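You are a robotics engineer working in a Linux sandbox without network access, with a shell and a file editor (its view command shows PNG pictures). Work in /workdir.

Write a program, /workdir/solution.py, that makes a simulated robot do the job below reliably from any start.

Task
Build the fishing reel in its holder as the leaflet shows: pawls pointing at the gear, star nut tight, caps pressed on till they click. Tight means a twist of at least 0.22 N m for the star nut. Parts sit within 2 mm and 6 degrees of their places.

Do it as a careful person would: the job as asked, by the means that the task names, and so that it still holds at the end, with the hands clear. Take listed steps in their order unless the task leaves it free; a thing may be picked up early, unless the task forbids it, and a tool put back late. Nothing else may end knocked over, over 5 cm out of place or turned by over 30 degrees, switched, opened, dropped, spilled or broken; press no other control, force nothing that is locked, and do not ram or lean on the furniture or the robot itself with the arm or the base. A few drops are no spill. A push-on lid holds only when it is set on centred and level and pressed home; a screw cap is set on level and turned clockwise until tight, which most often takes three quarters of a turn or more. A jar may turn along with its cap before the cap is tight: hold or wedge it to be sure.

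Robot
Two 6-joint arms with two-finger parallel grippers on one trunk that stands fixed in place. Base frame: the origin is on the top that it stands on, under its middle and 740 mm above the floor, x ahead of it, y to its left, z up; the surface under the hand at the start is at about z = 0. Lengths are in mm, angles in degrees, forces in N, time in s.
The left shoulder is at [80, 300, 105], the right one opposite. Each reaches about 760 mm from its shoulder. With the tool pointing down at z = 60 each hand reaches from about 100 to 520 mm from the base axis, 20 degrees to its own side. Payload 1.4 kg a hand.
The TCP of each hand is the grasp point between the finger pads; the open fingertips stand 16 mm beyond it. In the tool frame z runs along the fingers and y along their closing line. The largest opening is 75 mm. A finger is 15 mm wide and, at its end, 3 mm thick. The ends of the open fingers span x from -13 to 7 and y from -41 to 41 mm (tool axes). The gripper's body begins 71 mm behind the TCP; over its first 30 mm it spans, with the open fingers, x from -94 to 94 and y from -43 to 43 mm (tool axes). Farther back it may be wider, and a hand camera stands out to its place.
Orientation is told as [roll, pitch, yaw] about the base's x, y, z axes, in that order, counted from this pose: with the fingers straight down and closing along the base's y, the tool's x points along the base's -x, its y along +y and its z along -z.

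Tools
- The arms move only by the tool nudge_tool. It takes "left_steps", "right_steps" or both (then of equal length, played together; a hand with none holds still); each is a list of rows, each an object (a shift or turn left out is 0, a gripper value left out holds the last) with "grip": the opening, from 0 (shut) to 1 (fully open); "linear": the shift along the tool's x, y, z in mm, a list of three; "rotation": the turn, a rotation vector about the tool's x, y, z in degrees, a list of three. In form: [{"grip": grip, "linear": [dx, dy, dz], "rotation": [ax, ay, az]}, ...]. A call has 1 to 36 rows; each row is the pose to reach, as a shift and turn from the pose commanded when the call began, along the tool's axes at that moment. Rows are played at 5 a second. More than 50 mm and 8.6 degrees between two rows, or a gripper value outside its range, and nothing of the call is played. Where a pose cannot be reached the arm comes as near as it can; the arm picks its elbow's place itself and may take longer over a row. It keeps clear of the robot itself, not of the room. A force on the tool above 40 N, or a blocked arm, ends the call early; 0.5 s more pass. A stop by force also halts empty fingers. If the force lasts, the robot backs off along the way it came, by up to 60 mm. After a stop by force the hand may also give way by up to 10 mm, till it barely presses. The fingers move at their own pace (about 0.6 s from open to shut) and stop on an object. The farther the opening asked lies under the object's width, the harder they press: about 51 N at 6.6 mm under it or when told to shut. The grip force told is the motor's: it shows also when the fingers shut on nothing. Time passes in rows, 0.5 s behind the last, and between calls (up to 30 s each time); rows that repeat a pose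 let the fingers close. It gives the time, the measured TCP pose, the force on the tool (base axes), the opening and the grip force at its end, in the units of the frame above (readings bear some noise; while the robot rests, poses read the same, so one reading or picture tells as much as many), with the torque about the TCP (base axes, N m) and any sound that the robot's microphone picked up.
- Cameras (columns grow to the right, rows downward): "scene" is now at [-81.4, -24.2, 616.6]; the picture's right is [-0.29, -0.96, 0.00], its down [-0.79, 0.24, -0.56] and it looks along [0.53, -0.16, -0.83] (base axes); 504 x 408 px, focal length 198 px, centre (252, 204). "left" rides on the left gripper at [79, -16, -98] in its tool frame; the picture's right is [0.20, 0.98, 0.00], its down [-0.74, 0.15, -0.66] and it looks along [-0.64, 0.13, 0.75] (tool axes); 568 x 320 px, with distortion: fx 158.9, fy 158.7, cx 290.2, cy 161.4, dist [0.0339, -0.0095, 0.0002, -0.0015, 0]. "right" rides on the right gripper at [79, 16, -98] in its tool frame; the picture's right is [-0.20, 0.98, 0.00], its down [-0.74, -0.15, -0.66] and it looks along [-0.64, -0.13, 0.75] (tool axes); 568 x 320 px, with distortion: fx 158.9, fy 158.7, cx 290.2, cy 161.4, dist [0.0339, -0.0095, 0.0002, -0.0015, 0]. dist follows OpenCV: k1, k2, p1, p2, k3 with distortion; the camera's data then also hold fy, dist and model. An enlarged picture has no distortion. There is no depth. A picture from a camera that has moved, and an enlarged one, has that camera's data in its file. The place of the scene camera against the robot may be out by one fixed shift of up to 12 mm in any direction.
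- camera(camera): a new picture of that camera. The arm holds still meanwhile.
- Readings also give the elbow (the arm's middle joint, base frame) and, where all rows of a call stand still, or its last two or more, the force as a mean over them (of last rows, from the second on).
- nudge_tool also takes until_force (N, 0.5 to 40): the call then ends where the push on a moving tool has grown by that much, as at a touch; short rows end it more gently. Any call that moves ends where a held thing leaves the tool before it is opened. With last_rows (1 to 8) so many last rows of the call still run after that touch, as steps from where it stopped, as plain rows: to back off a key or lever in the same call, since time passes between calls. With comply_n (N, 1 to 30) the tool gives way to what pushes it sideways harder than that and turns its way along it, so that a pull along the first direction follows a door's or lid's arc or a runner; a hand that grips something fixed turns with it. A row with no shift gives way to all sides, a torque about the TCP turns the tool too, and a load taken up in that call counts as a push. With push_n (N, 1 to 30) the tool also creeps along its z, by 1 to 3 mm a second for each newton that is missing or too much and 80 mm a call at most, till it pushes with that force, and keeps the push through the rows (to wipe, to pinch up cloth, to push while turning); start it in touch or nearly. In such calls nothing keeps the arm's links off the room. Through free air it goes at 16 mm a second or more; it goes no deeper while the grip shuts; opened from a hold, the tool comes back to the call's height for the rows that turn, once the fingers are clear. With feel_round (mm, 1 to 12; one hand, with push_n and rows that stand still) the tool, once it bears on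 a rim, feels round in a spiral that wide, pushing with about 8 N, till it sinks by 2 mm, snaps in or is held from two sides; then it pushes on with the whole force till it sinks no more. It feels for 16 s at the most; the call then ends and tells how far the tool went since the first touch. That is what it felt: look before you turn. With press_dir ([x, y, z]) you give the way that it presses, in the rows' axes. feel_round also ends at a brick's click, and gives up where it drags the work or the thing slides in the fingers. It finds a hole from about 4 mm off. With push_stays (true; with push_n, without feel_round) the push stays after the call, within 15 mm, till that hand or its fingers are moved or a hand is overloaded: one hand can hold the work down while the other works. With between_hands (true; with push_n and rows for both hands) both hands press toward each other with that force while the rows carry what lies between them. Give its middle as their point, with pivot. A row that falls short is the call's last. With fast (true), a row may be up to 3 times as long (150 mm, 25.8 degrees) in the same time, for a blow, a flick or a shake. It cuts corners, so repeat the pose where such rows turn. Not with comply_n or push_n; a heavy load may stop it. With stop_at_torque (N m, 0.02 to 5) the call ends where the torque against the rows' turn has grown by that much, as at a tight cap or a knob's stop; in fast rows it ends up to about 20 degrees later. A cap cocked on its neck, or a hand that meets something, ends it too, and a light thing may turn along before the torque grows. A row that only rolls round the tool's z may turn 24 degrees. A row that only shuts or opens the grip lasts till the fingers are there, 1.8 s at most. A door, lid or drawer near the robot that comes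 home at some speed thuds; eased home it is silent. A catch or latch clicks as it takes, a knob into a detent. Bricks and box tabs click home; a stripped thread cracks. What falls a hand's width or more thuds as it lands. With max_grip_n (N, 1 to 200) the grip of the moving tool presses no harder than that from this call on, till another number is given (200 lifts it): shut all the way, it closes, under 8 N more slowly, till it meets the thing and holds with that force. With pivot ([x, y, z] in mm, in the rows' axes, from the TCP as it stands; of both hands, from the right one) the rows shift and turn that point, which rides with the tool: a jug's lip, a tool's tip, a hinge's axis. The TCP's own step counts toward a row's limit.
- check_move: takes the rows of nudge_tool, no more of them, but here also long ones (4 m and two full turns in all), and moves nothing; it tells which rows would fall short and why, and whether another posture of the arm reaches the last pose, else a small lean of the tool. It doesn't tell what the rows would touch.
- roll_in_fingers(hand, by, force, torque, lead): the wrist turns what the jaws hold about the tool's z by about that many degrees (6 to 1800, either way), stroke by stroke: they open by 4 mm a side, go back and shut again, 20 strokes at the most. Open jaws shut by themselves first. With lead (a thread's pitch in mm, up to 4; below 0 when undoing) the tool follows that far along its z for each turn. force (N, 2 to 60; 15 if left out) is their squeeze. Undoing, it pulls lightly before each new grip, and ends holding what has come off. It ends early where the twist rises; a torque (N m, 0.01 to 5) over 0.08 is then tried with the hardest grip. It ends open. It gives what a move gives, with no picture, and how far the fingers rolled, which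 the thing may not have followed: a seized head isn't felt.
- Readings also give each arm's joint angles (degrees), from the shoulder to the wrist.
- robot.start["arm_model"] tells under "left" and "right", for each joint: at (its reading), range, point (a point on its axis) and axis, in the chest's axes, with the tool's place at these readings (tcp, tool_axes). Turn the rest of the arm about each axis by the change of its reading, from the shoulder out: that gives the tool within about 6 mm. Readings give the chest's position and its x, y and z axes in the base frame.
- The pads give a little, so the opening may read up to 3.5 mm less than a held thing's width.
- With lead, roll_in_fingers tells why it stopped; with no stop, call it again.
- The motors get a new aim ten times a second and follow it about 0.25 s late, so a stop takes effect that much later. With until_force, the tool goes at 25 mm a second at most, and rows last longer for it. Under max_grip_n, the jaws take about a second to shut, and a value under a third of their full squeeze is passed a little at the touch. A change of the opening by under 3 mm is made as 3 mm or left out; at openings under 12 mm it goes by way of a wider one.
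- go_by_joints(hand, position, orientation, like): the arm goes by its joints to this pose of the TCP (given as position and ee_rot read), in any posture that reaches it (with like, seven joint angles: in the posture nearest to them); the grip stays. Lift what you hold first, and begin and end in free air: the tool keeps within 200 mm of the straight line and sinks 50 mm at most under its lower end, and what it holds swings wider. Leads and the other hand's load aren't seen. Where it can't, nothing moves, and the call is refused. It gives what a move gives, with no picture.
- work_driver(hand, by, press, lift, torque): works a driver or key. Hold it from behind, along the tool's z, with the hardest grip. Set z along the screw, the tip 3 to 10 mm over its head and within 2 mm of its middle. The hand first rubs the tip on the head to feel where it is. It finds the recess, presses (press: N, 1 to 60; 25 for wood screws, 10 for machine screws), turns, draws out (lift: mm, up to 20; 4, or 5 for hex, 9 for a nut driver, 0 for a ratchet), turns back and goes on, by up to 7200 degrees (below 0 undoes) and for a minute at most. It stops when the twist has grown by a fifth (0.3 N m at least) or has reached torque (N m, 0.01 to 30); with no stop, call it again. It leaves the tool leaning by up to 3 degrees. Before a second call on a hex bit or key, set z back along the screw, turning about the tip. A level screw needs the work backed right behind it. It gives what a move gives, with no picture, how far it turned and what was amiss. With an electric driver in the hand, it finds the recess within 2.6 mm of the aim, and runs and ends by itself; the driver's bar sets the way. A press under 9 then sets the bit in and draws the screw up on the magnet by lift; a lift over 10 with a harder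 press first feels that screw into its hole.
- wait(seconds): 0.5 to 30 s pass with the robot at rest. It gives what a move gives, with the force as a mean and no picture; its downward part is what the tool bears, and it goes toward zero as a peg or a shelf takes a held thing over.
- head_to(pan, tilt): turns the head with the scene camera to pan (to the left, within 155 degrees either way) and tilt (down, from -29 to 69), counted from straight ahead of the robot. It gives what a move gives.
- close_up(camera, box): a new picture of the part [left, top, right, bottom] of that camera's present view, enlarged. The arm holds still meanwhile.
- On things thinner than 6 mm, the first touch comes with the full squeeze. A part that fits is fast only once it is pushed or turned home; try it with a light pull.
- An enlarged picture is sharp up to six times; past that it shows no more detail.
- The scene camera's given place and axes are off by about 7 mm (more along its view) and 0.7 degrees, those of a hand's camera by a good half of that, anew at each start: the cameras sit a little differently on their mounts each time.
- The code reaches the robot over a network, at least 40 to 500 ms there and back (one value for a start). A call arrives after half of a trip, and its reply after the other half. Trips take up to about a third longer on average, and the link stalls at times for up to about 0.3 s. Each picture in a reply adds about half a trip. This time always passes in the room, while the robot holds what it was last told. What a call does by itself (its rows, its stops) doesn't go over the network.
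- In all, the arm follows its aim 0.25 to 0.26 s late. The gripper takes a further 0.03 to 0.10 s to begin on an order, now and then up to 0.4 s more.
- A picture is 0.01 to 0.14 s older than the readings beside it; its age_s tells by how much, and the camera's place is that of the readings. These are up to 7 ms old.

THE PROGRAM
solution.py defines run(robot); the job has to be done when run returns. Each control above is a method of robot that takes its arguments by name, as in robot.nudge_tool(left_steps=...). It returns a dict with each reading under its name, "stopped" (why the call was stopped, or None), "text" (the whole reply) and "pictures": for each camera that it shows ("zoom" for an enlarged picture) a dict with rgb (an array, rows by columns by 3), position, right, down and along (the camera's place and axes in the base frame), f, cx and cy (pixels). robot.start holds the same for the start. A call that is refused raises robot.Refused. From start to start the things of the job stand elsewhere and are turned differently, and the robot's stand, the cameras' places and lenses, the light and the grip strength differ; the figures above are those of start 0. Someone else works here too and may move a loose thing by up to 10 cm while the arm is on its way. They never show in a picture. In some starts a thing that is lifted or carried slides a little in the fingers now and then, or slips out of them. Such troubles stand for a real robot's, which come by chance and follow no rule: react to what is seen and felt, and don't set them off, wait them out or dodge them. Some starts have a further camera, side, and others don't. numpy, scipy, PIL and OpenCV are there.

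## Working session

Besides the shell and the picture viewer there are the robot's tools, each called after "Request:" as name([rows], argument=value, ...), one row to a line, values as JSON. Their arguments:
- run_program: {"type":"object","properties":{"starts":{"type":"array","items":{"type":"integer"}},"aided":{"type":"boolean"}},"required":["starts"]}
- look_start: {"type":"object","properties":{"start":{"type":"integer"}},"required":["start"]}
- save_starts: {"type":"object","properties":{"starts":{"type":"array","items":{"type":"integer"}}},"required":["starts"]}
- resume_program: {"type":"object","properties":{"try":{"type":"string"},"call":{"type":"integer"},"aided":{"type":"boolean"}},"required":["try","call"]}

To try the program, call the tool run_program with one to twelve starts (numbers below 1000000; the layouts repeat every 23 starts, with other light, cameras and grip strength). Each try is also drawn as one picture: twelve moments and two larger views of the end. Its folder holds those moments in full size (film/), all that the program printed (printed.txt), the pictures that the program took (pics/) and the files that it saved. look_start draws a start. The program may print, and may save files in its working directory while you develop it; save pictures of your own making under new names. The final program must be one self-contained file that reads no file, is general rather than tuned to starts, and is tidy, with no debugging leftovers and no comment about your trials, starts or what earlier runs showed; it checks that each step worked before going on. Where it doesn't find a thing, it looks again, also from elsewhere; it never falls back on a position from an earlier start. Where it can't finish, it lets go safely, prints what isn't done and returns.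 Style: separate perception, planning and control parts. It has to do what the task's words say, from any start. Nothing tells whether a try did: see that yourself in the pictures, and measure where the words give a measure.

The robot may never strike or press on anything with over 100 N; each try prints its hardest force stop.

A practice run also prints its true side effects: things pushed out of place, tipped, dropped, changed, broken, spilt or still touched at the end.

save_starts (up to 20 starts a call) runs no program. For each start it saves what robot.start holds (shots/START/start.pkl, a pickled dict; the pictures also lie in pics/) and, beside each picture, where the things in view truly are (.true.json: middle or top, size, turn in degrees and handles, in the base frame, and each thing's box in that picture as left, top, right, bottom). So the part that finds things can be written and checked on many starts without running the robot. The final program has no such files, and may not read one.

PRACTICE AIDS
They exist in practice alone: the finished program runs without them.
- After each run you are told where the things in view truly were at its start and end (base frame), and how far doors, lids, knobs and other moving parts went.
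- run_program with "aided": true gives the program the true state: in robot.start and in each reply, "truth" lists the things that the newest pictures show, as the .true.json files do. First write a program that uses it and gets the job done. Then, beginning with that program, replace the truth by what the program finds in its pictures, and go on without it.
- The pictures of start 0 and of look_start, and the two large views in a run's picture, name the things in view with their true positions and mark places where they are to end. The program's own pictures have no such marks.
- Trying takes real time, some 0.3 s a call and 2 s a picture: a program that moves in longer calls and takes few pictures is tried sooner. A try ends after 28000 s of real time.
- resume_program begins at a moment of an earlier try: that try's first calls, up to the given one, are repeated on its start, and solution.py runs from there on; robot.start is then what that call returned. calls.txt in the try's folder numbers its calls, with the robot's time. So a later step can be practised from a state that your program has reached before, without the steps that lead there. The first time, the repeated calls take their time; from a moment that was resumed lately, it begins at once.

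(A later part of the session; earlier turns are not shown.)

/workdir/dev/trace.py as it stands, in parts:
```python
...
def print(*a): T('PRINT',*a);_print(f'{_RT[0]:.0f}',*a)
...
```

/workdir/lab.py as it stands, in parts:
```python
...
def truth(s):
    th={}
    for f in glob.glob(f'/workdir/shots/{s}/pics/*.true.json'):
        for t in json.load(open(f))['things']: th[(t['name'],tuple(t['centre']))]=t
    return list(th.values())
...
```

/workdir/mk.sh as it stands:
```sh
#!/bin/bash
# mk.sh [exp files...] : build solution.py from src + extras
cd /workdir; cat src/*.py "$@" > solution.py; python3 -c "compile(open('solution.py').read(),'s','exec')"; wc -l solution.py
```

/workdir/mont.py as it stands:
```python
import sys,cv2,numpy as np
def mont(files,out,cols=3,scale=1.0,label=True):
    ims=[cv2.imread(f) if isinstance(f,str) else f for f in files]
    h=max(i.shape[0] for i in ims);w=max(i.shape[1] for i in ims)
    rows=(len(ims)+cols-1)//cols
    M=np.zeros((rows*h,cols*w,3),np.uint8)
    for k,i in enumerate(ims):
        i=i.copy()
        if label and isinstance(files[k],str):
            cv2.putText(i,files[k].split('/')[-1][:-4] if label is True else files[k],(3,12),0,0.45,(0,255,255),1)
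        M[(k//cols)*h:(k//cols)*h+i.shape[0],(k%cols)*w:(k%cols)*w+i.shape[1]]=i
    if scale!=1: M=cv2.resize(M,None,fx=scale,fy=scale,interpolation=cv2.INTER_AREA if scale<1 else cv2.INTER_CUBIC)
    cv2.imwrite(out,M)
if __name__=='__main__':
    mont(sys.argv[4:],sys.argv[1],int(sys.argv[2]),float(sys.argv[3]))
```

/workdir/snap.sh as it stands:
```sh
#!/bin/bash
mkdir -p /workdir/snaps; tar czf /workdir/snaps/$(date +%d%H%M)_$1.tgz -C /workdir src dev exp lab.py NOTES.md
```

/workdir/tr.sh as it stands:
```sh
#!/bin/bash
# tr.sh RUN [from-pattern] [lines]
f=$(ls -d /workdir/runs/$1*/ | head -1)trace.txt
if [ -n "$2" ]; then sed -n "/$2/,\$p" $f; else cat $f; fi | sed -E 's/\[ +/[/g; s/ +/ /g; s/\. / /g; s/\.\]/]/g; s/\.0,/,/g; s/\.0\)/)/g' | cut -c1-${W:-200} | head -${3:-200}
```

```bash
cd /workdir && cat src/60_control.py src/70_job.py
```

```text
# ======================================================================================================
# Control: moving an arm
# ======================================================================================================

FULL_OPENING = 75.0
USUAL_TRAIL = np.array([0.2, 0.62, 0.38, 0.3, 0.43, 0.22])
MOST_SAG = np.array([0.15, 1.0, 1.0, 1.0, 0.4, 0.3])
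JOINT_STIFFNESS = np.array([80.0, 80.0, 80.0, 10.0, 10.0, 10.0])


class Trouble(Exception):
    """A step went wrong, and has to be begun again."""


class Arm:
    """Moves one arm. Friction makes each joint trail its aim, so the aim is put ahead by what was seen of that."""

    def __init__(self, robot, side):
        self.robot, self.side = robot, side
        self.posture = Posture(side, robot.start)
        self.linkage = self.posture.linkage
        self.eye = HandEye(robot, self.posture)
        self.aim = self.posture.read.copy()
        self.trail = USUAL_TRAIL * [[-1], [1]]
        self.aim_known = True
        self.reply = robot.start
        self.load = self.grasp = None

    @property
    def tool(self):
        return self.posture.tool

    @property
    def gap(self):
        return self.posture.gap

    def note(self, reply):
        self.reply = reply
        self.posture.note(reply)
        if self.load:
            self.load.pose = self.tool @ self.grasp.part

    def play(self, aims, opening=None, **options):
        """Plays rows of joint aims; tells whether all were played."""
        aims = np.clip(aims, LOWEST_JOINTS + 0.3, HIGHEST_JOINTS - 0.3)
        aims[:, 2] = np.maximum(aims[:, 2], FOREARM_BEND + 1)
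        for first in range(0, len(aims), 36):
            back = self.linkage.tool(self.aim).inverse()
            steps = [back @ self.linkage.tool(aim) for aim in aims[first:first + 36]]
            rows = [{"linear": step.p.tolist(), "rotation": rotation_vector(step.R).tolist()} for step in steps]
            if opening is not None:
                rows[0]["grip"] = float(np.clip(opening / FULL_OPENING, 0, 1))
            self.note(self.robot.nudge_tool(**{self.side + "_steps": rows}, **options))
            self.aim = aims[first:first + 36][-1]
            if self.reply["stopped"] or "out of reach" in self.reply["text"] or "would meet" in self.reply["text"]:
                self.aim, self.aim_known = self.posture.read.copy(), False
                return False
        return True

    def follow(self, path, opening=None, free=False):
        """Goes through joint readings. After a slow move through free air, notes how far each joint trails."""
        middle, half = self.trail.mean(0), (self.trail[1] - self.trail[0]) / 2
        lead, last, aims = np.clip((self.ahead - middle) / half, -1, 1), self.posture.read, []
        for joints in path:
            lead, last = np.clip(lead + (joints - last) / 0.06, -1, 1), joints
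            aims.append(joints + middle + lead * half + self.bearing_load(joints))
        done = self.play(self.in_steps(aims + aims[-1:]), opening)
        if done and free:
            surprise = np.clip(self.ahead - middle - lead * half, -0.3, 0.3) * (np.abs(lead) > 0.99)
            middle = np.clip(middle + 0.25 * surprise, -MOST_SAG, MOST_SAG)
            half = np.clip(half + 0.2 * surprise * lead, 0.4 * USUAL_TRAIL, 2.5 * USUAL_TRAIL)
            self.trail = middle + half * [[-1], [1]]
        return done

    @property
    def ahead(self):
        """How far the aim is ahead of the joints, apart from what the load needs."""
        return self.aim - self.posture.read - self.bearing_load(self.posture.read)

    def bearing_load(self, joints):
        return self.bend(joints, self.load.kind.weight * UP) if self.load else 0.0

    def bend(self, joints, force):
        """How far the aim has to be ahead of the joints for the hand to put forth a force."""
        return np.degrees(self.linkage.jacobian(joints)[:3].T @ force / JOINT_STIFFNESS)

    def in_steps(self, aims):
        """Puts in rows where two aims lie too far apart."""
        rows = [self.aim]
        for aim in aims:
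            a, b = self.linkage.tool(rows[-1]), self.linkage.tool(aim)
            rows += list(np.linspace(rows[-1], aim, 2 + int(max(norm(a.p - b.p) / 44, a.turn_to(b) / 7.8)))[1:])
        return np.array(rows[1:])

    def travel(self, stations, opening=None, pace=40.0):
        """Goes by the joints from station to station, slowing down at each."""
        self.find_aim()
        path, last = [], self.posture.read
        for station in stations:
            poses = [self.linkage.tool(joints) for joints in np.linspace(last, station, 7)]
            rows = sum(max(norm(a.p - b.p) / pace, a.turn_to(b) / 7.0) for a, b in zip(poses, poses[1:]))
            if rows > 0.02:
                share = np.linspace(0, 1, 2 + math.ceil(1.25 * rows))[1:]
                share = share - np.sin(2 * math.pi * share) / (8 * math.pi)
                path += [last + part * (station - last) for part in share]
            last = station
        if not self.follow(path or [last], opening):
            raise Trouble("the arm was stopped on its way")

    def slide(self, tool, pace=8.0, opening=None, free=True):
        """Takes the tool straight to a pose, by so many mm a row."""
        start = self.tool
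        count = max(1, math.ceil(max(norm(tool.p - start.p) / pace, start.turn_to(tool) / 5)))
        shares_of_way = list(np.linspace(0, 1, count + 1)[1:-1]) + [1 - 0.3 / count] * (count > 1) + [1.0]
        return self.follow([self.posture.nearest_joints(start.toward(tool, share))[0] for share in shares_of_way],
                           opening, free and pace <= 10)

    def settle(self, tool, point=(0, 0, FINGERTIP), within=0.45, tries=4):
        """Goes to a pose again and again, till a point of the tool lies right above or at its place."""
        for _ in range(tries):
            miss = tool(point) - self.tool(point)
            if norm(miss[:2]) < within and abs(miss[2]) < max(within, 1.2) and self.tool.turn_to(tool) < max(within, 0.8):
                return
            self.slide(tool)

    def lower(self, tool, step=9.0):
        """Sinks to a pose by short steps; tells whether nothing held the hand or its load up."""
        for _ in range(30):
            height = max(self.tool.p[2] - tool.p[2] - step, 0.0)
            self.slide(tool.raised(height), 5.0, free=False)
            if self.tool.p[2] - tool.p[2] - height > (3.5 if height == 0 else 0.6 * step):
                return False
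            if height == 0:
                return True
        return False

    def touch_down(self, tool, beyond=8.0):
        """Sinks through a pose till the hand or its load is held up; tells whether it was."""
        for depth in np.arange(2.5, beyond + 0.1, 2.0):
            self.slide(tool.raised(-depth), 4.0, free=False)
            if self.tool.p[2] - (tool.p[2] - depth) > 1.7:
                return True
        return False

    def push(self, force):
        """Aims the joints so that the hand presses with a force on something that doesn't give way."""
        bend = self.bend(self.posture.read, force)
        aim = self.posture.read + bend + np.where(bend > 0, self.trail[1], self.trail[0]) * np.minimum(np.abs(bend) / 0.3, 1)
        return self.play(self.in_steps(list(np.linspace(self.aim, aim, 4)[1:]) + [aim]))

    def relax(self):
        """Aims the joints at where they are."""
        self.play(self.in_steps([self.posture.read + self.trail.mean(0)]))

    def open(self, opening):
        self.play(np.array([self.aim] * 2), opening)

    def close(self, force):
        self.play(np.array([self.aim] * 3), 0.0, max_grip_n=force)

    def find_aim(self):
        """After a stop the aim is not known exactly; an absolute move to where the hand is sets it anew."""
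        if not self.aim_known:
            aim = self.linkage.tool(self.aim)
            axes = aim.R @ TOOL_DOWN
            angles = [bearing_of((axes[2, 2], axes[2, 1])), -math.degrees(math.asin(axes[2, 0])), bearing_of(axes[:, 0])]
            try:
                self.note(self.robot.go_by_joints(hand=self.side, position=aim.p.tolist(), orientation=angles,
                                                  like=list(self.reply[self.side + "_joint angles"])))
                self.aim_known = True
            except self.robot.Refused:
                pass

# ======================================================================================================
# Control: the steps of the job
# ======================================================================================================

PARKED = (100, 220, 205, 26)
WORST_PLAN = 9.0


class Stuck(Exception):
    """The job can't go on."""


class Bench:
    """The robot at the table: looking, travelling, taking things up and setting them down."""

    def __init__(self, robot):
        self.robot = robot
        self.scene = Scene()
        self.arms = [Arm(robot, side) for side in SIDES]
        self.overhead = Camera(robot, "scene")
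        self.has_head = "head pan, tilt" in robot.start

    def other(self, arm):
        return self.arms[1 - self.arms.index(arm)]

    def room(self, arm):
        return Room(self.scene, arm.posture, self.other(arm).posture)

    def station(self, arm, direction, reach, height, lean):
        direction *= arm.linkage.sign
        return arm.linkage.solve(Pose(flat(arm.linkage.base) + reach * heading(direction) + height * UP,
                                      tool_axes(direction, lean)))[0]

    def go(self, arm, joints, opening=None):
        """Takes an arm to joint readings by a free way."""
        other = self.other(arm)
        if arm.load is None and other.load is None and not self.is_parked(other):
            self.park(other)
        load = (arm.load.kind.shape, arm.grasp.part) if arm.load else None
        path = self.room(arm).route(joints, max(arm.gap, opening or 0), load)
        if path is None:
            raise Trouble("no free way for the arm")
        arm.travel(path, opening, 30.0 if load else 42.0)

    def is_parked(self, arm):
        return np.abs(arm.posture.read - self.station(arm, *PARKED)).max() < 6

    def park(self, arm):
        path = self.room(arm).route(self.station(arm, *PARKED), arm.gap)
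        if path is None:
            raise Trouble("no free way for the arm")
        arm.travel(path)

    def start(self):
        """Looks over the table with the arms as they stand and with the arms drawn aside."""
        calibrated = [arm.eye.calibrate() for arm in self.arms]
        self.survey()
        for arm, done in zip(self.arms, calibrated):
            if done:
                arm.eye.look_round(self.scene, flat(arm.tool.p) * [0.9, 0.7, 0], 250.0)
            lifted = Pose(flat(arm.tool.p) + max(arm.tool.p[2], 180) * UP, rot_y(-20) @ arm.tool.R)
            arm.travel([arm.posture.nearest_joints(lifted)[0], self.station(arm, 0, 200, 205, 26)])
            arm.aim_known = False
            done = done or arm.eye.calibrate()
            arm.travel([self.station(arm, *PARKED)])
            if not (done or arm.eye.calibrate()):
                raise Stuck("the fingertips don't show in the hand's camera")
        self.survey()

    def survey(self):
        cells = CELLS[::3, ::3].reshape(-1, 3)
        cells = cells[within_reach(cells)]
        blockers = [(MAST, Pose())] + [blocker for arm in self.arms for blocker in arm.posture.blockers()]
        for pan in (-30, 30) if self.has_head else (0,):
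            if self.has_head:
                self.robot.head_to(pan=pan, tilt=57)
                pose = camera_pose(self.robot.camera(camera="scene")["pictures"]["scene"])
                pictures = self.overhead.take(pose, cells[cells[:, 1] * np.sign(pan) > -200], 4.5)
            else:
                pictures = self.overhead.take(self.overhead.told, cells, 6.0)
            head = [] if self.has_head else [(HEAD, Pose())]
            self.scene.survey(View.stitched(pictures, camera_pose(pictures[0]), blockers + head))

    def inspect(self, arm, point, reach=70.0):
        """Goes to look at a place from near by; returns the things that were seen there."""
        joints = viewpoint(self.room(arm), point, reach)
        if joints is None:
            raise Trouble("no place to look from")
        self.go(arm, joints, 50.0)
        return arm.eye.look_round(self.scene, flat(point), reach)

    def search(self, kind, near):
        """A loose thing of a kind. If none is known, the hands' cameras look over the table."""
        for _ in range(2):
            while not self.scene.loose(kind) and (point := self.scene.least_searched()) is not None:
                self.scene.searched |= np.linalg.norm(CELLS - point, axis=2) < 130
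                try:
                    self.inspect(min(self.arms, key=lambda arm: abs(arm.linkage.reach_to(point) - 350)), point, 170.0)
                except Trouble:
                    pass
            if self.scene.loose(kind):
                return self.scene.loose(kind)[0]
            self.scene.searched[:] = False
        raise Stuck(f"no {kind.name} is to be seen")

    def confirm(self, arm, thing):
        """Goes to look at a thing from near by, and returns it as it is found there."""
        seen = self.inspect(arm, thing.middle, 70.0 + thing.kind.shape.radius / 2)
        seen = [other for other in self.scene.loose(thing.kind) if other in seen]
        if not seen:
            self.scene.things = [other for other in self.scene.things if other is not thing]
            self.scene.searched &= np.linalg.norm(CELLS - thing.pose.p, axis=2) > 130
            raise Trouble(f"the {thing.kind.name} isn't where it was")
        return min(seen, key=lambda other: norm(other.pose.p - thing.pose.p))

    def sight(self, arm, thing, zoom=4.0, **options):
        """Finds a known thing again from where the hand is."""
        view = arm.eye.view(thing.middle + min(thing.kind.shape.radius + 6, 60) * round_directions(8), zoom)
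        others = [other.placed for other in self.scene.near(thing.pose.p, 100, [thing]) if other.kind is not LEAFLET]
        others += [(arm.load.kind.shape, arm.load.pose)] if arm.load else []
        return view and arm.eye.follow(view, thing, others, **options)

    def pick(self, arm, thing, grasp):
        """Takes a thing up and finds how it sits in the fingers."""
        hold, shape = grasp.hold, thing.kind.shape
        zoom = 4.5 if shape.radius < 30 else 2.5
        above = min(shape.height - hold.height, 30.0) + 10
        self.go(arm, arm.posture.nearest_joints((thing.pose @ grasp.part.inverse()).raised(above))[0], grasp.opening)
        for height, lower, play in ((above, above - 6, 3.0), (above - 6, 4.0, 1.0)):
            if not self.sight(arm, thing, zoom, play=play):
                raise Trouble(f"the {thing.kind.name} isn't where it was")
            target = thing.pose @ grasp.part.inverse()
            arm.settle(target.raised(height), within=grasp.spare / 2, tries=2)
            arm.slide(target.raised(lower))
        touched = hold.floor is not None and arm.touch_down(target.raised(hold.floor - hold.height))
        if touched:
            arm.posture.felt(lowest_point(hand_shape(round(arm.gap)), arm.tool), thing.pose.p[2] + hold.floor)
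        if not touched or hold.height > hold.floor:
            arm.settle(target, within=1.0, tries=2)
        else:
            arm.relax()
        arm.close(hold.force)
        if not -4.5 < arm.gap - hold.width < 2.5:
            arm.open(grasp.opening)
            arm.slide(arm.tool.raised(above))
            raise Trouble(f"the fingers missed the {thing.kind.name}")
        part = arm.tool.inverse() @ thing.pose
        part = part.turned(turn_onto(part.axis, part.axis * [1, 0, 1]), part((0, 0, hold.height + 4)))
        grasp.part = part.shifted([0, -part((0, 0, hold.height + 4))[1], 0])
        arm.load, arm.grasp, thing.state = thing, grasp, HELD
        arm.slide(arm.tool.raised(12))
        self.check_load(arm, (1.5, 0.4, 0.4 if touched else 0.9), (0.7, 0.7, 5))

    def check_load(self, arm, shift=(0.3, 0.15, 0.15), turn=(0.3, 0.3, 1.0), view=None):
        """Looks how the load sits in the fingers now."""
        kind, grasp = arm.load.kind, arm.grasp
        if arm.gap < grasp.hold.width - 5:
            self.forget_load(arm)
            raise Trouble(f"the {kind.name} slipped out of the fingers")
        view = view or self.grip_view(arm)
        others = [(other.kind.shape, arm.tool.inverse() @ other.pose) for other in self.scene.near(arm.tool.p, 50)]
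        fit = arm.eye.held(view, kind, grasp.part, shift, turn, others)
        grasp.part = fit.pose
        arm.load.pose = arm.tool @ fit.pose

    def grip_view(self, arm):
        shape = arm.load.kind.shape
        return arm.eye.view(arm.tool([(0, 0, FINGERTIP)]), 4.0 if shape.radius < 30 else 2.0)

    def forget_load(self, arm):
        self.scene.things.remove(arm.load)
        arm.load = arm.grasp = None

    def set_down(self, arm, place, turns=None):
        """Sets the load down on the table."""
        setting = settings_of(self.room(arm), arm.load.kind, arm.grasp, place, 10, 0, turns=turns)
        if setting is None:
            raise Trouble(f"the {arm.load.kind.name} can't be set down")
        place = place @ Pose(R=rot_z(setting.turn))
        self.go(arm, arm.posture.nearest_joints(place.raised(18) @ arm.grasp.part.inverse())[0])
        self.check_load(arm)
        tool = place @ arm.grasp.part.inverse()
        arm.slide(tool.raised(6))
        arm.touch_down(tool.raised(3), 12.0)
        arm.relax()
        thing = arm.load
        self.let_go(arm, LOOSE, thing.kind.shape.height)
        thing.pose, thing.unsure = Pose(flat(thing.pose.p), thing.pose.R), 3.0

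    def let_go(self, arm, state, clear_of):
        """Opens the fingers and draws the hand straight up till its fingertips are above some height."""
        thing, opening = arm.load, arm.grasp.hold.width + 7
        thing.pose, thing.state = thing.pose.levelled(), state
        arm.load = None
        arm.open(opening)
        arm.slide(arm.tool.raised(max(clear_of + 6 - arm.tool((0, 0, FINGERTIP))[2], 5)), 12.0)
        arm.grasp = None


class Builder(Bench):
    """Fits the parts one after the other."""

    def seat_pose(self, seat):
        return self.scene.one(seat.base).pose @ seat.pose

    def best_plan(self, thing, seat):
        """The arm that can best bring a thing to a seat, with cost and grasp; or None."""
        plans = [(plan_move(self.room(arm), thing, self.seat_pose(seat), seat.rise, seat.drop), arm) for arm in self.arms]
        plans = [(arm, *plan) for plan, arm in plans if plan and plan[0] < WORST_PLAN]
        return min(plans, key=lambda plan: plan[1], default=None)

    def fetch(self, seat):
        """Gets a part for a seat into a hand that can fit it."""
        for _ in range(6):
            thing = self.search(seat.kind, self.seat_pose(seat).p)
            plan = self.best_plan(thing, seat)
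            arm = plan[0] if plan else min(self.arms, key=lambda arm: arm.linkage.reach_to(thing.pose.p))
            thing = self.confirm(arm, thing)
            plan = self.best_plan(thing, seat)
            if plan and plan[0] is arm:
                self.pick(arm, thing, plan[2])
                return arm
            if not plan:
                self.bring_nearer(arm, thing, seat)
        raise Trouble(f"the {seat.kind.name} can't be brought to its place")

    def bring_nearer(self, arm, thing, seat):
        """Sets a thing down where, and turned so that, an arm can bring it to its seat."""
        room = self.room(arm)
        for spot in free_spots(self.scene, thing, [other.linkage for other in self.arms], self.seat_pose(seat).p)[:6]:
            turns = [turn for turn in thing.kind.yaws(45) if self.best_plan(Thing(thing.kind, Pose(spot, rot_z(turn))), seat)]
            plan = turns and plan_move(room, thing, Pose(spot), 10, 0, LONG_LEANS, with_twins(thing.kind, turns))
            if plan:
                self.pick(arm, thing, plan[1])
                return self.set_down(arm, Pose(spot), with_twins(thing.kind, turns))
        raise Stuck(f"the {thing.kind.name} can't be taken")

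    def sight_seat(self, arm, seat):
        """Looks at the load, the holder and the thing that carries the seat."""
        holder, base = self.scene.one(HOLDER), self.scene.one(seat.base)
        near = self.grip_view(arm)
        self.check_load(arm, view=near)
        wide = arm.eye.view([holder.middle], 1.8)
        in_hand = [(arm.load.kind.shape, arm.grasp.part)]
        wide.blockers += in_hand
        near.blockers += in_hand
        fitted = [thing for thing in self.scene.things if thing.state == FITTED]
        found = arm.eye.follow(wide, holder, [thing.placed for thing in fitted], 0.25, holder.unsure / 2, 0.5)
        holder.unsure = 0.4
        if base is not holder:
            others = [thing.placed for thing in fitted if thing is not base]
            found = arm.eye.follow(wide, base, others, 0.2, 0.7, 2.0) or found
            found = arm.eye.follow(near, base, others, 0.2, 0.7, 1.0) or found
        if not found:
            raise Trouble(f"the {base.kind.name} doesn't show")

    def insert(self, arm, seat):
        """Brings the load over its seat, lines it up by sight and lowers it."""
        kind = arm.load.kind
        way = bearing_of(-arm.grasp.part.inverse().R[:, 0])
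        setting = settings_of(self.room(arm), kind, arm.grasp, self.seat_pose(seat), seat.rise, seat.drop)
        if setting is None:
            raise Stuck(f"the {kind.name} can't be brought to its place")

        def tool(height):
            return (self.seat_pose(seat) @ Pose(R=rot_z(setting.turn))).raised(height) @ arm.grasp.part.inverse()

        over = HOLDER_TOP + SPINDLE_TOP - self.seat_pose(seat).p[2] if seat.base is not HOLDER else seat.rise
        self.go(arm, arm.posture.nearest_joints(tool(over + 15))[0])
        if over > seat.rise:
            self.sight_seat(arm, seat)
            arm.settle(tool(over + 8), within=2.5, tries=1)
            arm.slide(tool(seat.rise + 12), 15.0)
        for attempt in range(4):
            for height in (7, 2.5) if attempt == 0 else (2.5,):
                self.sight_seat(arm, seat)
                arm.slide(tool(seat.rise + height))
            self.sight_seat(arm, seat)
            arm.settle(tool(seat.rise + 2), arm.grasp.part.p)
            depth = max(seat.rise - 7, setting.short - 1)
            arm.slide(tool(depth), 3.0, free=False)
            if kind is NUT or self.height_over(arm, seat) < seat.rise - 3.5:
                break
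            arm.slide(tool(seat.rise + 4), free=False)
        else:
            raise Stuck(f"the {kind.name} won't go on")
        if kind is NUT:
            return self.screw_on(arm, seat)
        lowered = arm.lower(tool(setting.short))
        if not lowered or not setting.short and arm.touch_down(tool(0)):
            arm.relax()
        if kind in (SPINDLE_CAP, HANDLE_CAP):
            self.press(arm, seat)
        thing = arm.load
        self.let_go(arm, FITTED, self.seat_pose(seat).p[2] + max(seat.rise, kind.shape.height))
        thing.pose, thing.unsure = self.seat_pose(seat) @ Pose(R=rot_z(setting.turn)), 1.0

    def height_over(self, arm, seat):
        return arm.load.pose.p[2] - self.seat_pose(seat).p[2]

    def screw_on(self, arm, seat):
        raise Stuck("nut")

    def press(self, arm, seat):
        pass

    def fit(self, seat):
        for _ in range(4):
            try:
                return self.insert(self.fetch(seat), seat)
            except Trouble as trouble:
                print("again:", trouble)
                if any(arm.load for arm in self.arms):
                    raise Stuck(str(trouble))
        raise Stuck(f"the {seat.kind.name} isn't fitted")


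def run(robot):
    builder = Builder(robot)
    try:
        builder.start()
        for seat in SEATS:
            builder.fit(seat)
    except Stuck as stuck:
        print("not done:", stuck)
```

```bash
cd /workdir && cat dev/trace.py lab.py show.py res.py ed.py; ls dev exp runs | tr '\n' ' '
```

```text
# ---- dev tracing ----
import pickle,time,os,traceback
np.set_printoptions(precision=1,suppress=True,linewidth=200)
_T=open('trace.txt','w');_N=[0];_B=[None];_RT=[0]
def T(*a): _T.write(f'{_RT[0]:6.1f} '+' '.join(f'{x:.2f}' if isinstance(x,float) else str(x) for x in a)+'\n');_T.flush()
def _pack(v): return dict(png=cv2.imencode('.jpg',v.rgb[:,:,::-1],[1,96,cv2.IMWRITE_JPEG_SAMPLING_FACTOR,cv2.IMWRITE_JPEG_SAMPLING_FACTOR_444])[1],filled=cv2.imencode('.png',v.filled.astype('u1'))[1],f=v.f,centre=v.centre,pose=(v.pose.p,v.pose.R))
def _shot(tag,view,items,**kw):
    _N[0]+=1;os.makedirs('dbg',exist_ok=True)
    e=_pack(view);e.update(tag=tag,t=_RT[0],items=[(k.name,p.p,p.R) for k,p in items],**kw);pickle.dump(e,open(f'dbg/{_N[0]:04d}.pkl','wb'));return f'#{_N[0]}'
def _things(sc): return [(t.kind.name,t.pose.p,t.pose.R,t.state,t.merit) for t in sc.things]
def _wrap(cls,name):
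    def deco(f):
        old=getattr(cls,name);setattr(cls,name,lambda *a,**k:f(old,*a,**k));return f
    return deco
@_wrap(Posture,'note')
def _(old,s,r): _RT[0]=r['t'];old(s,r)
@_wrap(Arm,'note')
def _(old,s,r):
    old(s,r);x=r['text']
    for l in x.split('\n'):
        if not(l.startswith(('left_','right_','chest','head ','t:','left joints allow','right joints allow')) or not l.strip()): T('  TEXT',l[:260])
    if r['stopped']: T('  STOPPED',r['stopped'])
@_wrap(HandEye,'follow')
def _(old,s,view,thing,others=(),*a,**k):
    t0=s.posture.tool;p0=thing.pose;L=[];g=globals();lo=g['locate']
    g['locate']=lambda *a,**k:(L.append(lo(*a,**k)),L[-1])[1]
    try: f=old(s,view,thing,others,*a,**k)
    finally: g['locate']=lo
    t1=s.posture.tool
    n=_shot('follow',view,[(thing.kind,t0.inverse()@L[0].pose)],gap=s.posture.gap,tool=(t1.p,t1.R),read=s.posture.read,side=s.posture.linkage.side,things=_things(_B[0].scene))
    T('  follow',n,thing.kind.name,'ok' if f else 'FAIL',L[0].score,int(L[0].count),'tool',t1.p-t0.p,rotation_vector(t1.R@t0.R.T),'thing',(thing.pose.p-p0.p)[:2],round(wrap(thing.pose.yaw-p0.yaw),1));return f
@_wrap(HandEye,'held')
def _(old,s,view,kind,exp,*a):
    f=old(s,view,kind,exp,*a);n=_shot('held',view,[(kind,f.pose)],gap=s.posture.gap)
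    T('  held',n,kind.name,f.score,'gap',s.posture.gap,'d',f.pose.p-exp.p,rotation_vector(f.pose.R@exp.R.T));return f
@_wrap(HandEye,'calibrate')
def _(old,s): r=old(s);T('calib',r,s.mount.p);return r
@_wrap(HandEye,'look_round')
def _(old,s,sc,*a,**k):
    V=[];ov=s.view;s.view=lambda *a:(V.append(ov(*a)),V[-1])[1]
    try: r=old(s,sc,*a,**k)
    finally: del s.view
    t=s.posture.tool;n=V[0] and _shot('round',V[0],[(x.kind,t.inverse()@x.pose) for x in r],gap=s.posture.gap,tool=(t.p,t.R))
    T(' round',n,[f'{x.kind.name} {x.merit:.2f} {x.pose.p[:2]}' for x in r],'err',s.posture.errors);return r
@_wrap(Scene,'survey')
def _(old,s,v):
    t=time.process_time();old(s,v);n=_shot('survey',v,[],qs={a.side:a.posture.read for a in _B[0].arms});T('survey',n,time.process_time()-t,len(s.things))
@_wrap(Bench,'survey')
def _(old,s): old(s);T('scene',[f'{x.kind.name[:9]} {x.merit:.2f} {x.pose.p[:2].astype(int)}' for x in s.scene.things])
@_wrap(Bench,'__init__')
def _(old,s,r): _B[0]=s;old(s,r)
@_wrap(Bench,'pick')
def _(old,s,arm,t,g): T('PICK',arm.side,t.kind.name,t.pose.p,'r',int(arm.linkage.reach_to(t.pose.p)),'way',int(wrap(g.way+t.pose.yaw-arm.linkage.direction_to(t.pose.p))),'lean',g.lean,'spare',g.spare);return old(s,arm,t,g)
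@_wrap(Builder,'best_plan')
def _(old,s,t,seat):
    r=old(s,t,seat)
    if t in s.scene.things: T(' plan',t.kind.name,r and (r[0].side,round(r[1],1),r[2].lean))
    return r
@_wrap(Bench,'set_down')
def _(old,s,arm,p,*a): T('SET_DOWN',arm.side,p.p);return old(s,arm,p,*a)
@_wrap(Arm,'slide')
def _(old,s,tool,*a,**k):
    d=tool.p-s.tool.p;r=old(s,tool,*a,**k);P=(0,0,16)
    T('   slide',d,'miss',s.tool(P)-tool(P),round(s.tool.turn_to(tool),1),'F',np.array(s.reply[s.side+'_force']),*(['load z',s.load.pose.p[2]] if s.load else []));return r
@_wrap(Arm,'travel')
def _(old,s,st,*a,**k): T(' travel',s.side,[s.posture.tool_at(q).p.astype(int).tolist() for q in st]);return old(s,st,*a,**k)
@_wrap(Posture,'felt')
def _(old,s,p,h): T('  felt',p[2]-h);old(s,p,h)
@_wrap(Arm,'close')
def _(old,s,f): old(s,f);T('  closed',s.gap,s.reply[s.side+'_finger_force'])
@_wrap(Builder,'fit')
def _(old,s,seat):
    pickle.dump(_state(s),open(f'state{SEATS.index(seat)}.pkl','wb'))
    T('==== FIT',SEATS.index(seat),seat.kind.name,'call',s.robot.n,'cpu',int(time.process_time()));return old(s,seat)
def _state(s):
    return dict(things=[(t.kind.name,t.pose.p,t.pose.R,t.state,{k.name:v for k,v in t.merits.items()},t.unsure) for t in s.scene.things],maps=(s.scene.bare,s.scene.foreign,s.scene.searched),n=s.robot.n,
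      arms=[(a.aim,a.trail,a.posture.errors,a.posture.covariance,a.eye.mount.p,a.eye.mount.R,a.posture.first_covariance) for a in s.arms])
_TR={}
def _truth(tr):
    for t in (tr['things'] if isinstance(tr,dict) else tr):
        key=t['name'];v=(tuple(t.get('centre',t.get('top',()))),t.get('yaw'),*(['tilt',t['tilt']] if t.get('tilt') else []))
        if key not in _TR: _TR[key]=[];_TR.setdefault('first',T('TRUTH0',t) or 1)
        if v not in _TR[key]:
            if _RT[0]>0: T('      TRUTH',key,*v)
            _TR[key].append(v)
class _Robot:
    def __init__(s,r): s._r=r;s.n=0;s.start=r.start;s.Refused=r.Refused
    def __getattr__(s,k):
        f=getattr(s._r,k)
        def g(**kw):
            s.n+=1;r=f(**kw)
            if r.get('truth'): _truth(r['truth'])
            return r
        return g
_print=print
def print(*a): T('PRINT',*a);_print(f'{_RT[0]:.0f}',*a)
_run=run
_RESUME=None
def _resume(robot,k,st):
    r=robot.wait(seconds=0.5);r['pictures']={n:robot.camera(camera=n)['pictures'][n] for n in('scene','left','right')}
    robot.start=r;robot.n+=st['n'];b=Builder(robot);K={k.name:k for k in globals().values() if isinstance(k,Kind)}
    for nm,p,R,state,m,u in st['things']:
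        t=Thing(K[nm],Pose(p,R),{K[a]:v for a,v in m.items()},u);t.state=state;b.scene.things.append(t)
    b.scene.bare,b.scene.foreign,b.scene.searched=st['maps'];b.scene.map_clutter()
    for a,x in zip(b.arms,st['arms']):
        a.aim,a.trail,a.posture.errors,a.posture.covariance=x[:4];a.eye.mount=Pose(*x[4:6]);a.posture.first_covariance=x[6]
    _hook(b,k,st)
def _hook(b,k,st):
    try:
        for seat in SEATS[k:]: b.fit(seat)
    except Stuck as e: print('not done:',e)
def run(robot):
    try: _resume(_Robot(robot),*_RESUME) if _RESUME else _run(_Robot(robot))
    except Exception: print(traceback.format_exc()[-900:])
    T('END cpu',time.process_time())
import glob,pickle,sys,time,json,os
for _f in sorted(glob.glob('/workdir/src/*.py')):
    if _f.split('/')[-1][:2]<os.environ.get('UPTO','99'): exec(compile(open(_f).read(),_f,'exec'))
from mont import mont
np.set_printoptions(precision=2,suppress=True,linewidth=160)
def draw(view,shape,pose,others=(),gain=1.0,up=1,im=None,col=(0,255,255),spacing=5):
    if im is None:
        im=(255*(view.rgb[:,:,::-1]/255.)**(1/gain)).astype('u1').copy()
        if up!=1: im=cv2.resize(im,None,fx=up,fy=up,interpolation=cv2.INTER_CUBIC)
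    for u,v in view.outline(shape,pose,spacing,others)[1]:
        cv2.circle(im,(int(((u+.5)*up-.5)*16),int(((v+.5)*up-.5)*16)),8,col,-1,cv2.LINE_AA,4)
    return im
def tagged(run):
    L=pickle.load(open(run+'/log.pkl','rb'));out=[]
    for e in L:
        if e[0]=='go': rd=e[-1];side=e[1]
        if e[0]=='tag': out.append(dict(name=e[1],P=e[2],rd=rd,side=side,pics=[],run=run))
        if e[0]=='pic' and e[2] is not None and out: out[-1]['pics'].append(e[-1]['pictures']['zoom'])
    return out
def toolpose(r,s):
    e=r[s+'_ee_rot'];return Pose(r[s+'_position'],rot_z(e[2])@rot_y(e[1])@rot_x(e[0])@TOOL_DOWN)
def undist(p,z=2):
    K=np.array([[p['f'],0,p['cx']-.5],[0,p['fy'],p['cy']-.5],[0,0,1]]);K2=np.array([[p['f']*z,0,283.5],[0,p['f']*z,119.5],[0,0,1]])
    m=cv2.initUndistortRectifyMap(K,np.array(p['dist'],float),None,K2,(568,320),cv2.CV_32FC1)
    return dict(p,rgb=cv2.remap(p['rgb'],*m,cv2.INTER_CUBIC),f=p['f']*z,cx=284,cy=120)
NAMES={'reel back plate':'plate','check pawl':'pawl','ratchet gear':'gear','ball bearing':'bearing','line spool':'spool','cork washer':'washer','pressure plate':'pplate','spacer sleeve':'sleeve','reel handle':'handle','line guard':'guard','star nut':'star','spindle cap':'scap','handle cap':'hcap'}
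def truth(s):
    th={}
    for f in glob.glob(f'/workdir/shots/{s}/pics/*.true.json'):
        for t in json.load(open(f))['things']: th[(t['name'],tuple(t['centre']))]=t
    return list(th.values())
def unpack(e):
    rgb=cv2.imdecode(e['png'],1)[:,:,::-1].copy()
    return View(rgb,e['f'],e['centre'],Pose(*e['pose']),(),cv2.imdecode(e['filled'],0)>0)
def loadlog(run): return pickle.load(open(run+'/log.pkl','rb'))
try: KINDS={'reel back plate':PLATE,'check pawl':PAWL,'ratchet gear':GEAR,'ball bearing':BEARING,'line spool':SPOOL,'cork washer':WASHER,'pressure plate':PRESSURE_PLATE,'spacer sleeve':SLEEVE,'reel handle':HANDLE,'line guard':GUARD,'star nut':NUT,'spindle cap':SPINDLE_CAP,'handle cap':HANDLE_CAP,'washer rest':REST}
except NameError: pass
def detect_all(v):
    F=Finder(v);res=[]
    for k,r in((HOLDER,85),(PLATE,60),(SPOOL,54)):
        g=F.large(k,(300,0),700,r)
        if g and g.merit>0.25: F.explain(k.shape,g.pose,4);res.append(g)
    return res+F.small()
def true_view(v,T,res=None,tol=60):
    from scipy.optimize import least_squares
    res=res or detect_all(v);A=[];B=[]
    for g in res:
        if g.merit<.45 or g.kind in(HOLDER,PLATE,PAWL): continue
        kk=REST if g.kind is REST_WITH_WASHER else g.kind
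        c=[np.array(t['centre']) for t in T if KINDS.get(t['name']) is kk]
        if not c: continue
        c=min(c,key=lambda c:norm(flat(c-g.pose.p)));z=kk.shape.height*.75
        if norm(flat(c-g.pose.p))<tol: A.append(v.project(g.pose.p+z*UP));B.append(flat(c)+z*UP)
    A=np.array(A);B=np.array(B)
    def mv(x):
        w=copy.copy(v);w.pose=v.pose.turned(rotation(x[3:])).shifted(x[:3]);return w
    r=least_squares(lambda x:np.r_[(mv(x).project(B)-A).ravel()/.7,x/[10,10,10,2,2,2]],np.zeros(6),loss='soft_l1')
    return mv(r.x),r.x,np.abs(r.fun[:-6]).mean()*.7,len(A)
def topview(v,x0,x1,y0,y1,z=0,k=2,grid=20):
    G=np.dstack(np.meshgrid(np.arange(x0,x1,1/k),np.arange(y1,y0,-1/k),[z]));im=cv2.remap(v.rgb[:,:,::-1],v.project(G).astype('f4'),None,cv2.INTER_CUBIC)
    im=(255*(im/255)**.6).astype('u1')
    for x in range(math.ceil(x0/grid)*grid,x1,grid):
        cv2.putText(im,str(x),(int((x-x0)*k)-8,10),0,.33,(0,255,255))
        for y in range(math.ceil(y0/grid)*grid,y1,grid): cv2.circle(im,(int((x-x0)*k),int((y1-y)*k)),1,(0,255,255),-1);cv2.putText(im,str(y),(0,int((y1-y)*k)+3),0,.33,(0,255,255))
    return im
def tv(s,tag,i):
    e=[e for e in loadlog(f'runs/013_start{s}') if e['tag']==tag][i];v=unpack(e);v.pose=Pose(*pickle.load(open('v/trueposes.pkl','rb'))[s,tag,i]);v.e=e;return v
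def sideview(v,o,u0,u1,z0,z1,k=2,grid=20,e=None):
    o=np.array(o,float)
    if e is None: e=unit(np.cross(flat(o-v.pose.p),UP))
    G=np.dstack(np.meshgrid(np.arange(u0,u1,1/k),np.arange(z1,z0,-1/k)));G=o+G[...,:1]*e+G[...,1:]*UP
    im=cv2.remap(v.rgb[:,:,::-1],v.project(G).astype('f4'),None,cv2.INTER_CUBIC);im=(255*(im/255)**.5).astype('u1')
    for x in range(math.ceil(u0/grid)*grid,u1,grid):
        cv2.putText(im,str(x),(int((x-u0)*k)-8,10),0,.33,(0,255,255))
        for y in range(math.ceil(z0/grid)*grid,z1,grid): cv2.circle(im,(int((x-u0)*k),int((z1-y)*k)),1,(0,255,255),-1);cv2.putText(im,str(y),(0,int((z1-y)*k)+3),0,.33,(0,255,255))
    print('across',e,'elev',math.degrees(math.atan2(v.pose.p[2]-o[2],norm(flat(v.pose.p-o)))))
    return im
def allkinds(): return {k.name:k for k in globals().values() if isinstance(k,Kind)}
def dbg(run,n):
    e=pickle.load(open(glob.glob(f'/workdir/runs/{run}*/dbg/{n:04d}.pkl')[0],'rb'));v=unpack(e)
    if 'gap' in e: v.blockers=[(hand_shape(round(e['gap'],1)),Pose())]
    return e,v
def show(run,ns,cols=3,out='/workdir/v/a.png',w=568,gain=1.3):
    ims=[];K=allkinds()
    for n in ns:
        e,v=dbg(run,n);k=min(w/v.size[0],w*.8/v.size[1])
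        if k<1: v=v.shrunk(k)
        up=k if k>1 else 1
        im=draw(v,FEET,Pose((0,0,-1e5)),gain=gain,up=up)
        for nm,p,R in e['items']: draw(v,K[nm].shape,Pose(p,R),im=im,up=up,spacing=7/up)
        cv2.putText(im,f"{n} {e['tag']} "+','.join(i[0][:8] for i in e['items']),(3,12),0,.45,(0,255,255));ims.append(im)
    mont(ims,out,cols)
from lab import *
a=sys.argv;show(a[1],[int(x) for x in a[4:]],int(a[2]),w=int(a[3]))
import sys,glob,pickle,base64,zlib,os
run,k=sys.argv[1],int(sys.argv[2]);d=glob.glob(f'runs/{run}*')[0];b=open(f'{d}/state{k}.pkl','rb').read()
open('dev/resume.py','w').write(f"import base64,zlib\n_RESUME=({k},pickle.loads(zlib.decompress(base64.b64decode({base64.b64encode(zlib.compress(b))!r}))))\n")
os.system('./mk.sh dev/trace.py dev/resume.py '+' '.join(sys.argv[3:]));print('try',d.split('/')[-1],'call',pickle.loads(b)['n'])
def sub(f,a,b,n=1):
    f=f if '/' in f else __import__('glob').glob(f'/workdir/src/{f}*')[0]
    s=open(f).read();assert a in s,(f,a);open(f,'w').write(s.replace(a,b) if n==0 else s.replace(a,b,n))
def between(f,a,b,new):
    "replace from a up to (not including) b"
    f=f if '/' in f else __import__('glob').glob(f'/workdir/src/{f}*')[0]
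    s=open(f).read();i=s.index(a);j=s.index(b,i+1) if b else len(s);open(f,'w').write(s[:i]+new+s[j:])
dev: base0.py kin0.py old_parts.py trace.py x0.py  exp: e1.py e10.py e2.py e3.py e4.py e5.py e6.py e7.py e8.py e9.py  runs: 003_start1 004_start0 005_start0 006_start0 007_start19 008_start22 008_start45 009_start0 009_start20 010_start0 011_start0 012_start0 012_start13 012_start15 012_start2 012_start3 012_start4 012_start5 012_start9 013_start10 013_start14 013_start15 013_start18 013_start24 013_start28 013_start3 013_start34 013_start4 013_start7 014_start3 015_start3 016_start3 017_start24 017_start28 017_start3 018_start24 018_start3 019_start24 
```

```bash
cd /workdir && ./snap.sh ctx5a >/dev/null 2>&1; ls runs/019_start24; cat runs/019_start24/printed.txt | tail -5; ./mk.sh dev/trace.py; W=260 ./tr.sh 018_start3 | grep -E "round #(236|269|306|310)"; python3 show.py 018_start3 2 700 236 269 306 310
```

```text
calls.txt
film
film.png
log.pkl
pics
printed.txt
solution.py
trace.txt
2401 solution.py
```

View /workdir/v/a.png

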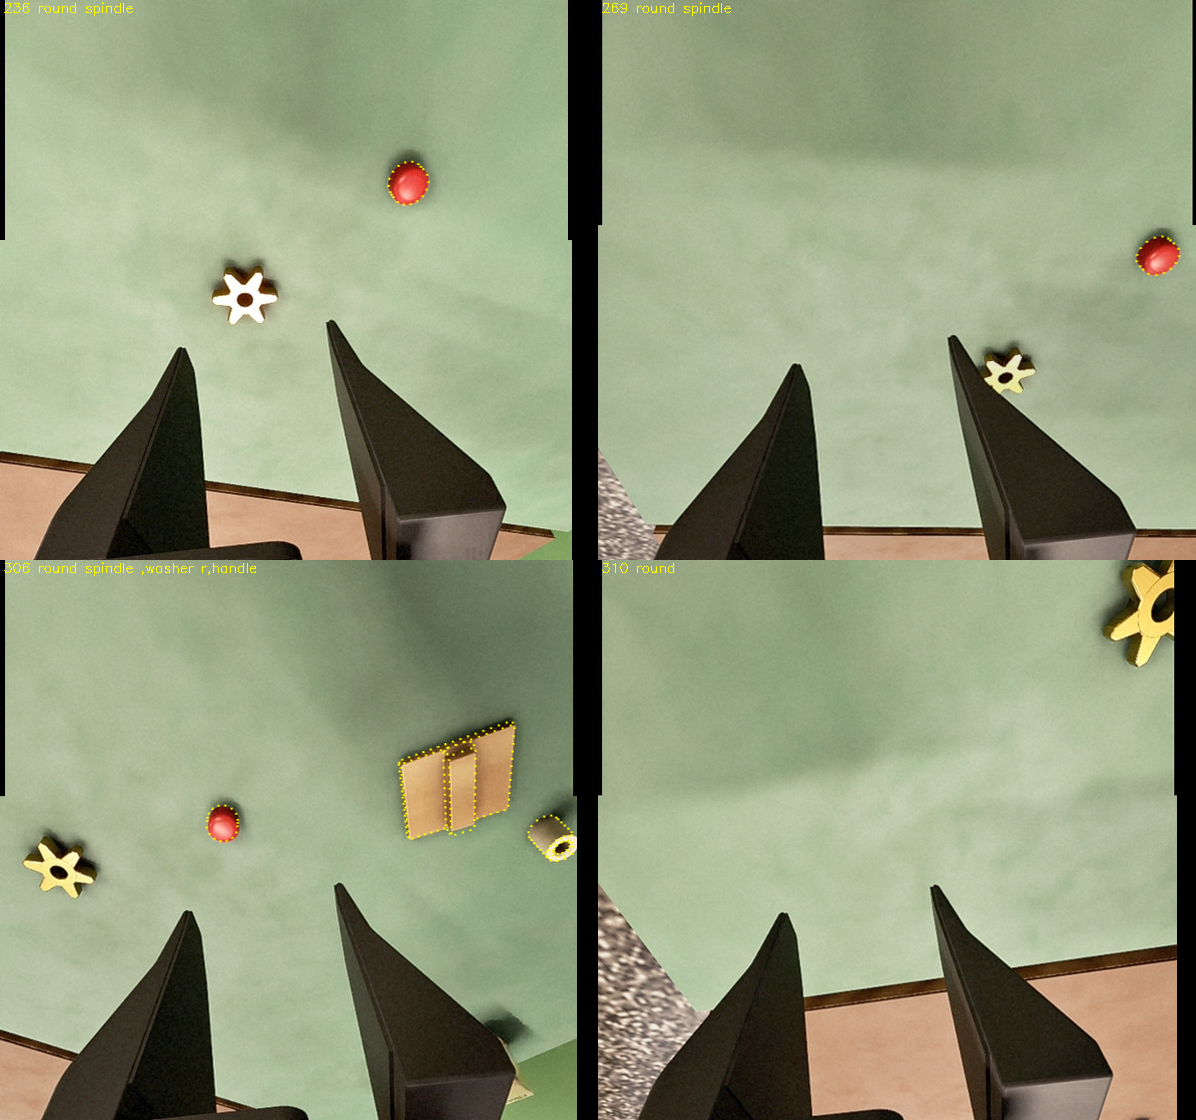

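```bash
cd /workdir && grep -E " round #(236|269|306|310)" runs/018_start3/trace.txt | cut -c1-250; grep -n "^.*scene" runs/018_start3/trace.txt | cut -c1-900; grep TRUTH0 runs/018_start3/trace.txt | grep -i star | cut -c1-300; python3 - <<'E'
from lab import *
for t in truth(3): print(t['name'],t['centre'],t.get('yaw'))
E
```

```text
 703.8  round #236 ['spindle cap 0.66 [ 285.8 -515.5]'] err [-0.6  0.4 -0.4  1.4  2.8  2.   2.  -7.4  2. ]
 877.5  round #269 ['spindle cap 0.66 [ 286.6 -517.5]'] err [-0.6  0.4 -0.4  1.5  2.9  2.4  1.7 -8.3  1.5]
1091.8  round #306 ['spindle cap 0.66 [ 286.3 -517.7]', 'washer rest 0.66 [ 381.1 -411.7]', 'handle 0.63 [ 453.4 -390.5]'] err [-0.8  0.3 -0.6  1.4  2.8  2.   3.2 -8.   2.3]
1127.3  round #310 [] err [-0.8  0.3 -0.6  1.4  2.8  2.   3.2 -8.   2.3]
20:   0.0 scene ['leaflet 0.95 [ 625 -150]', 'holder 0.68 [ 286 -182]', 'back plat 0.64 [172  52]', 'spool 0.64 [ 439 -223]', 'bearing 0.77 [375 300]', 'line guar 0.57 [467  74]', 'handle 0.61 [ 182 -267]', 'handle ca 0.75 [417  65]', 'handle ca 0.76 [491  22]', 'sleeve 0.55 [ 275 -359]']
37:  37.8 scene ['leaflet 0.95 [ 625 -150]', 'holder 0.68 [ 283 -183]', 'back plat 0.64 [172  52]', 'spool 0.64 [ 438 -222]', 'handle 0.61 [ 182 -267]', 'handle ca 0.76 [487  25]', 'sleeve 0.55 [ 274 -360]', 'washer re 0.66 [ 382 -407]', 'cork wash 0.66 [ 382 -407]', 'gear 0.62 [328  97]', 'bearing 0.79 [375 300]', 'line guar 0.57 [467  74]', 'bearing 0.75 [357 168]', 'pressure  0.83 [ 478 -511]', 'handle ca 0.76 [417  65]', 'handle 0.63 [ 454 -386]', 'spindle c 0.66 [ 288 -511]']
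   0.0 TRUTH0 {'name': 'star nut', 'centre': [222.0, -601.0, 6.0], 'size': [44.0, 38.0, 11.0], 'yaw': 140.0, 'tilt': 0, 'foot_top_z': [0.0, 11.0]}
reel back plate [176.0, 53.0, 49.0] -92.0
ratchet gear [328.0, 98.0, 5.0] -95.0
ball bearing [356.0, 169.0, 4.0] -161.0
line spool [439.0, -222.0, 29.0] -80.0
ball bearing [374.0, 302.0, 4.0] -15.0
cork washer [382.0, -405.0, 17.0] -121.0
pressure plate [478.0, -509.0, 4.0] -122.0
spacer sleeve [275.0, -358.0, 6.0] -170.0
reel handle [454.0, -384.0, 13.0] -107.0
line guard [467.0, 76.0, 21.0] 85.0
spindle cap [288.0, -510.0, 7.0] -159.0
handle cap [416.0, 67.0, 7.0] -66.0
handle cap [490.0, 25.0, 7.0] -158.0
washer rest [382.0, -405.0, 8.0] -121.0
leaflet [621.0, -146.0, 133.0] -89.0
sea line box [650.0, 250.0, 55.0] -82.0
```

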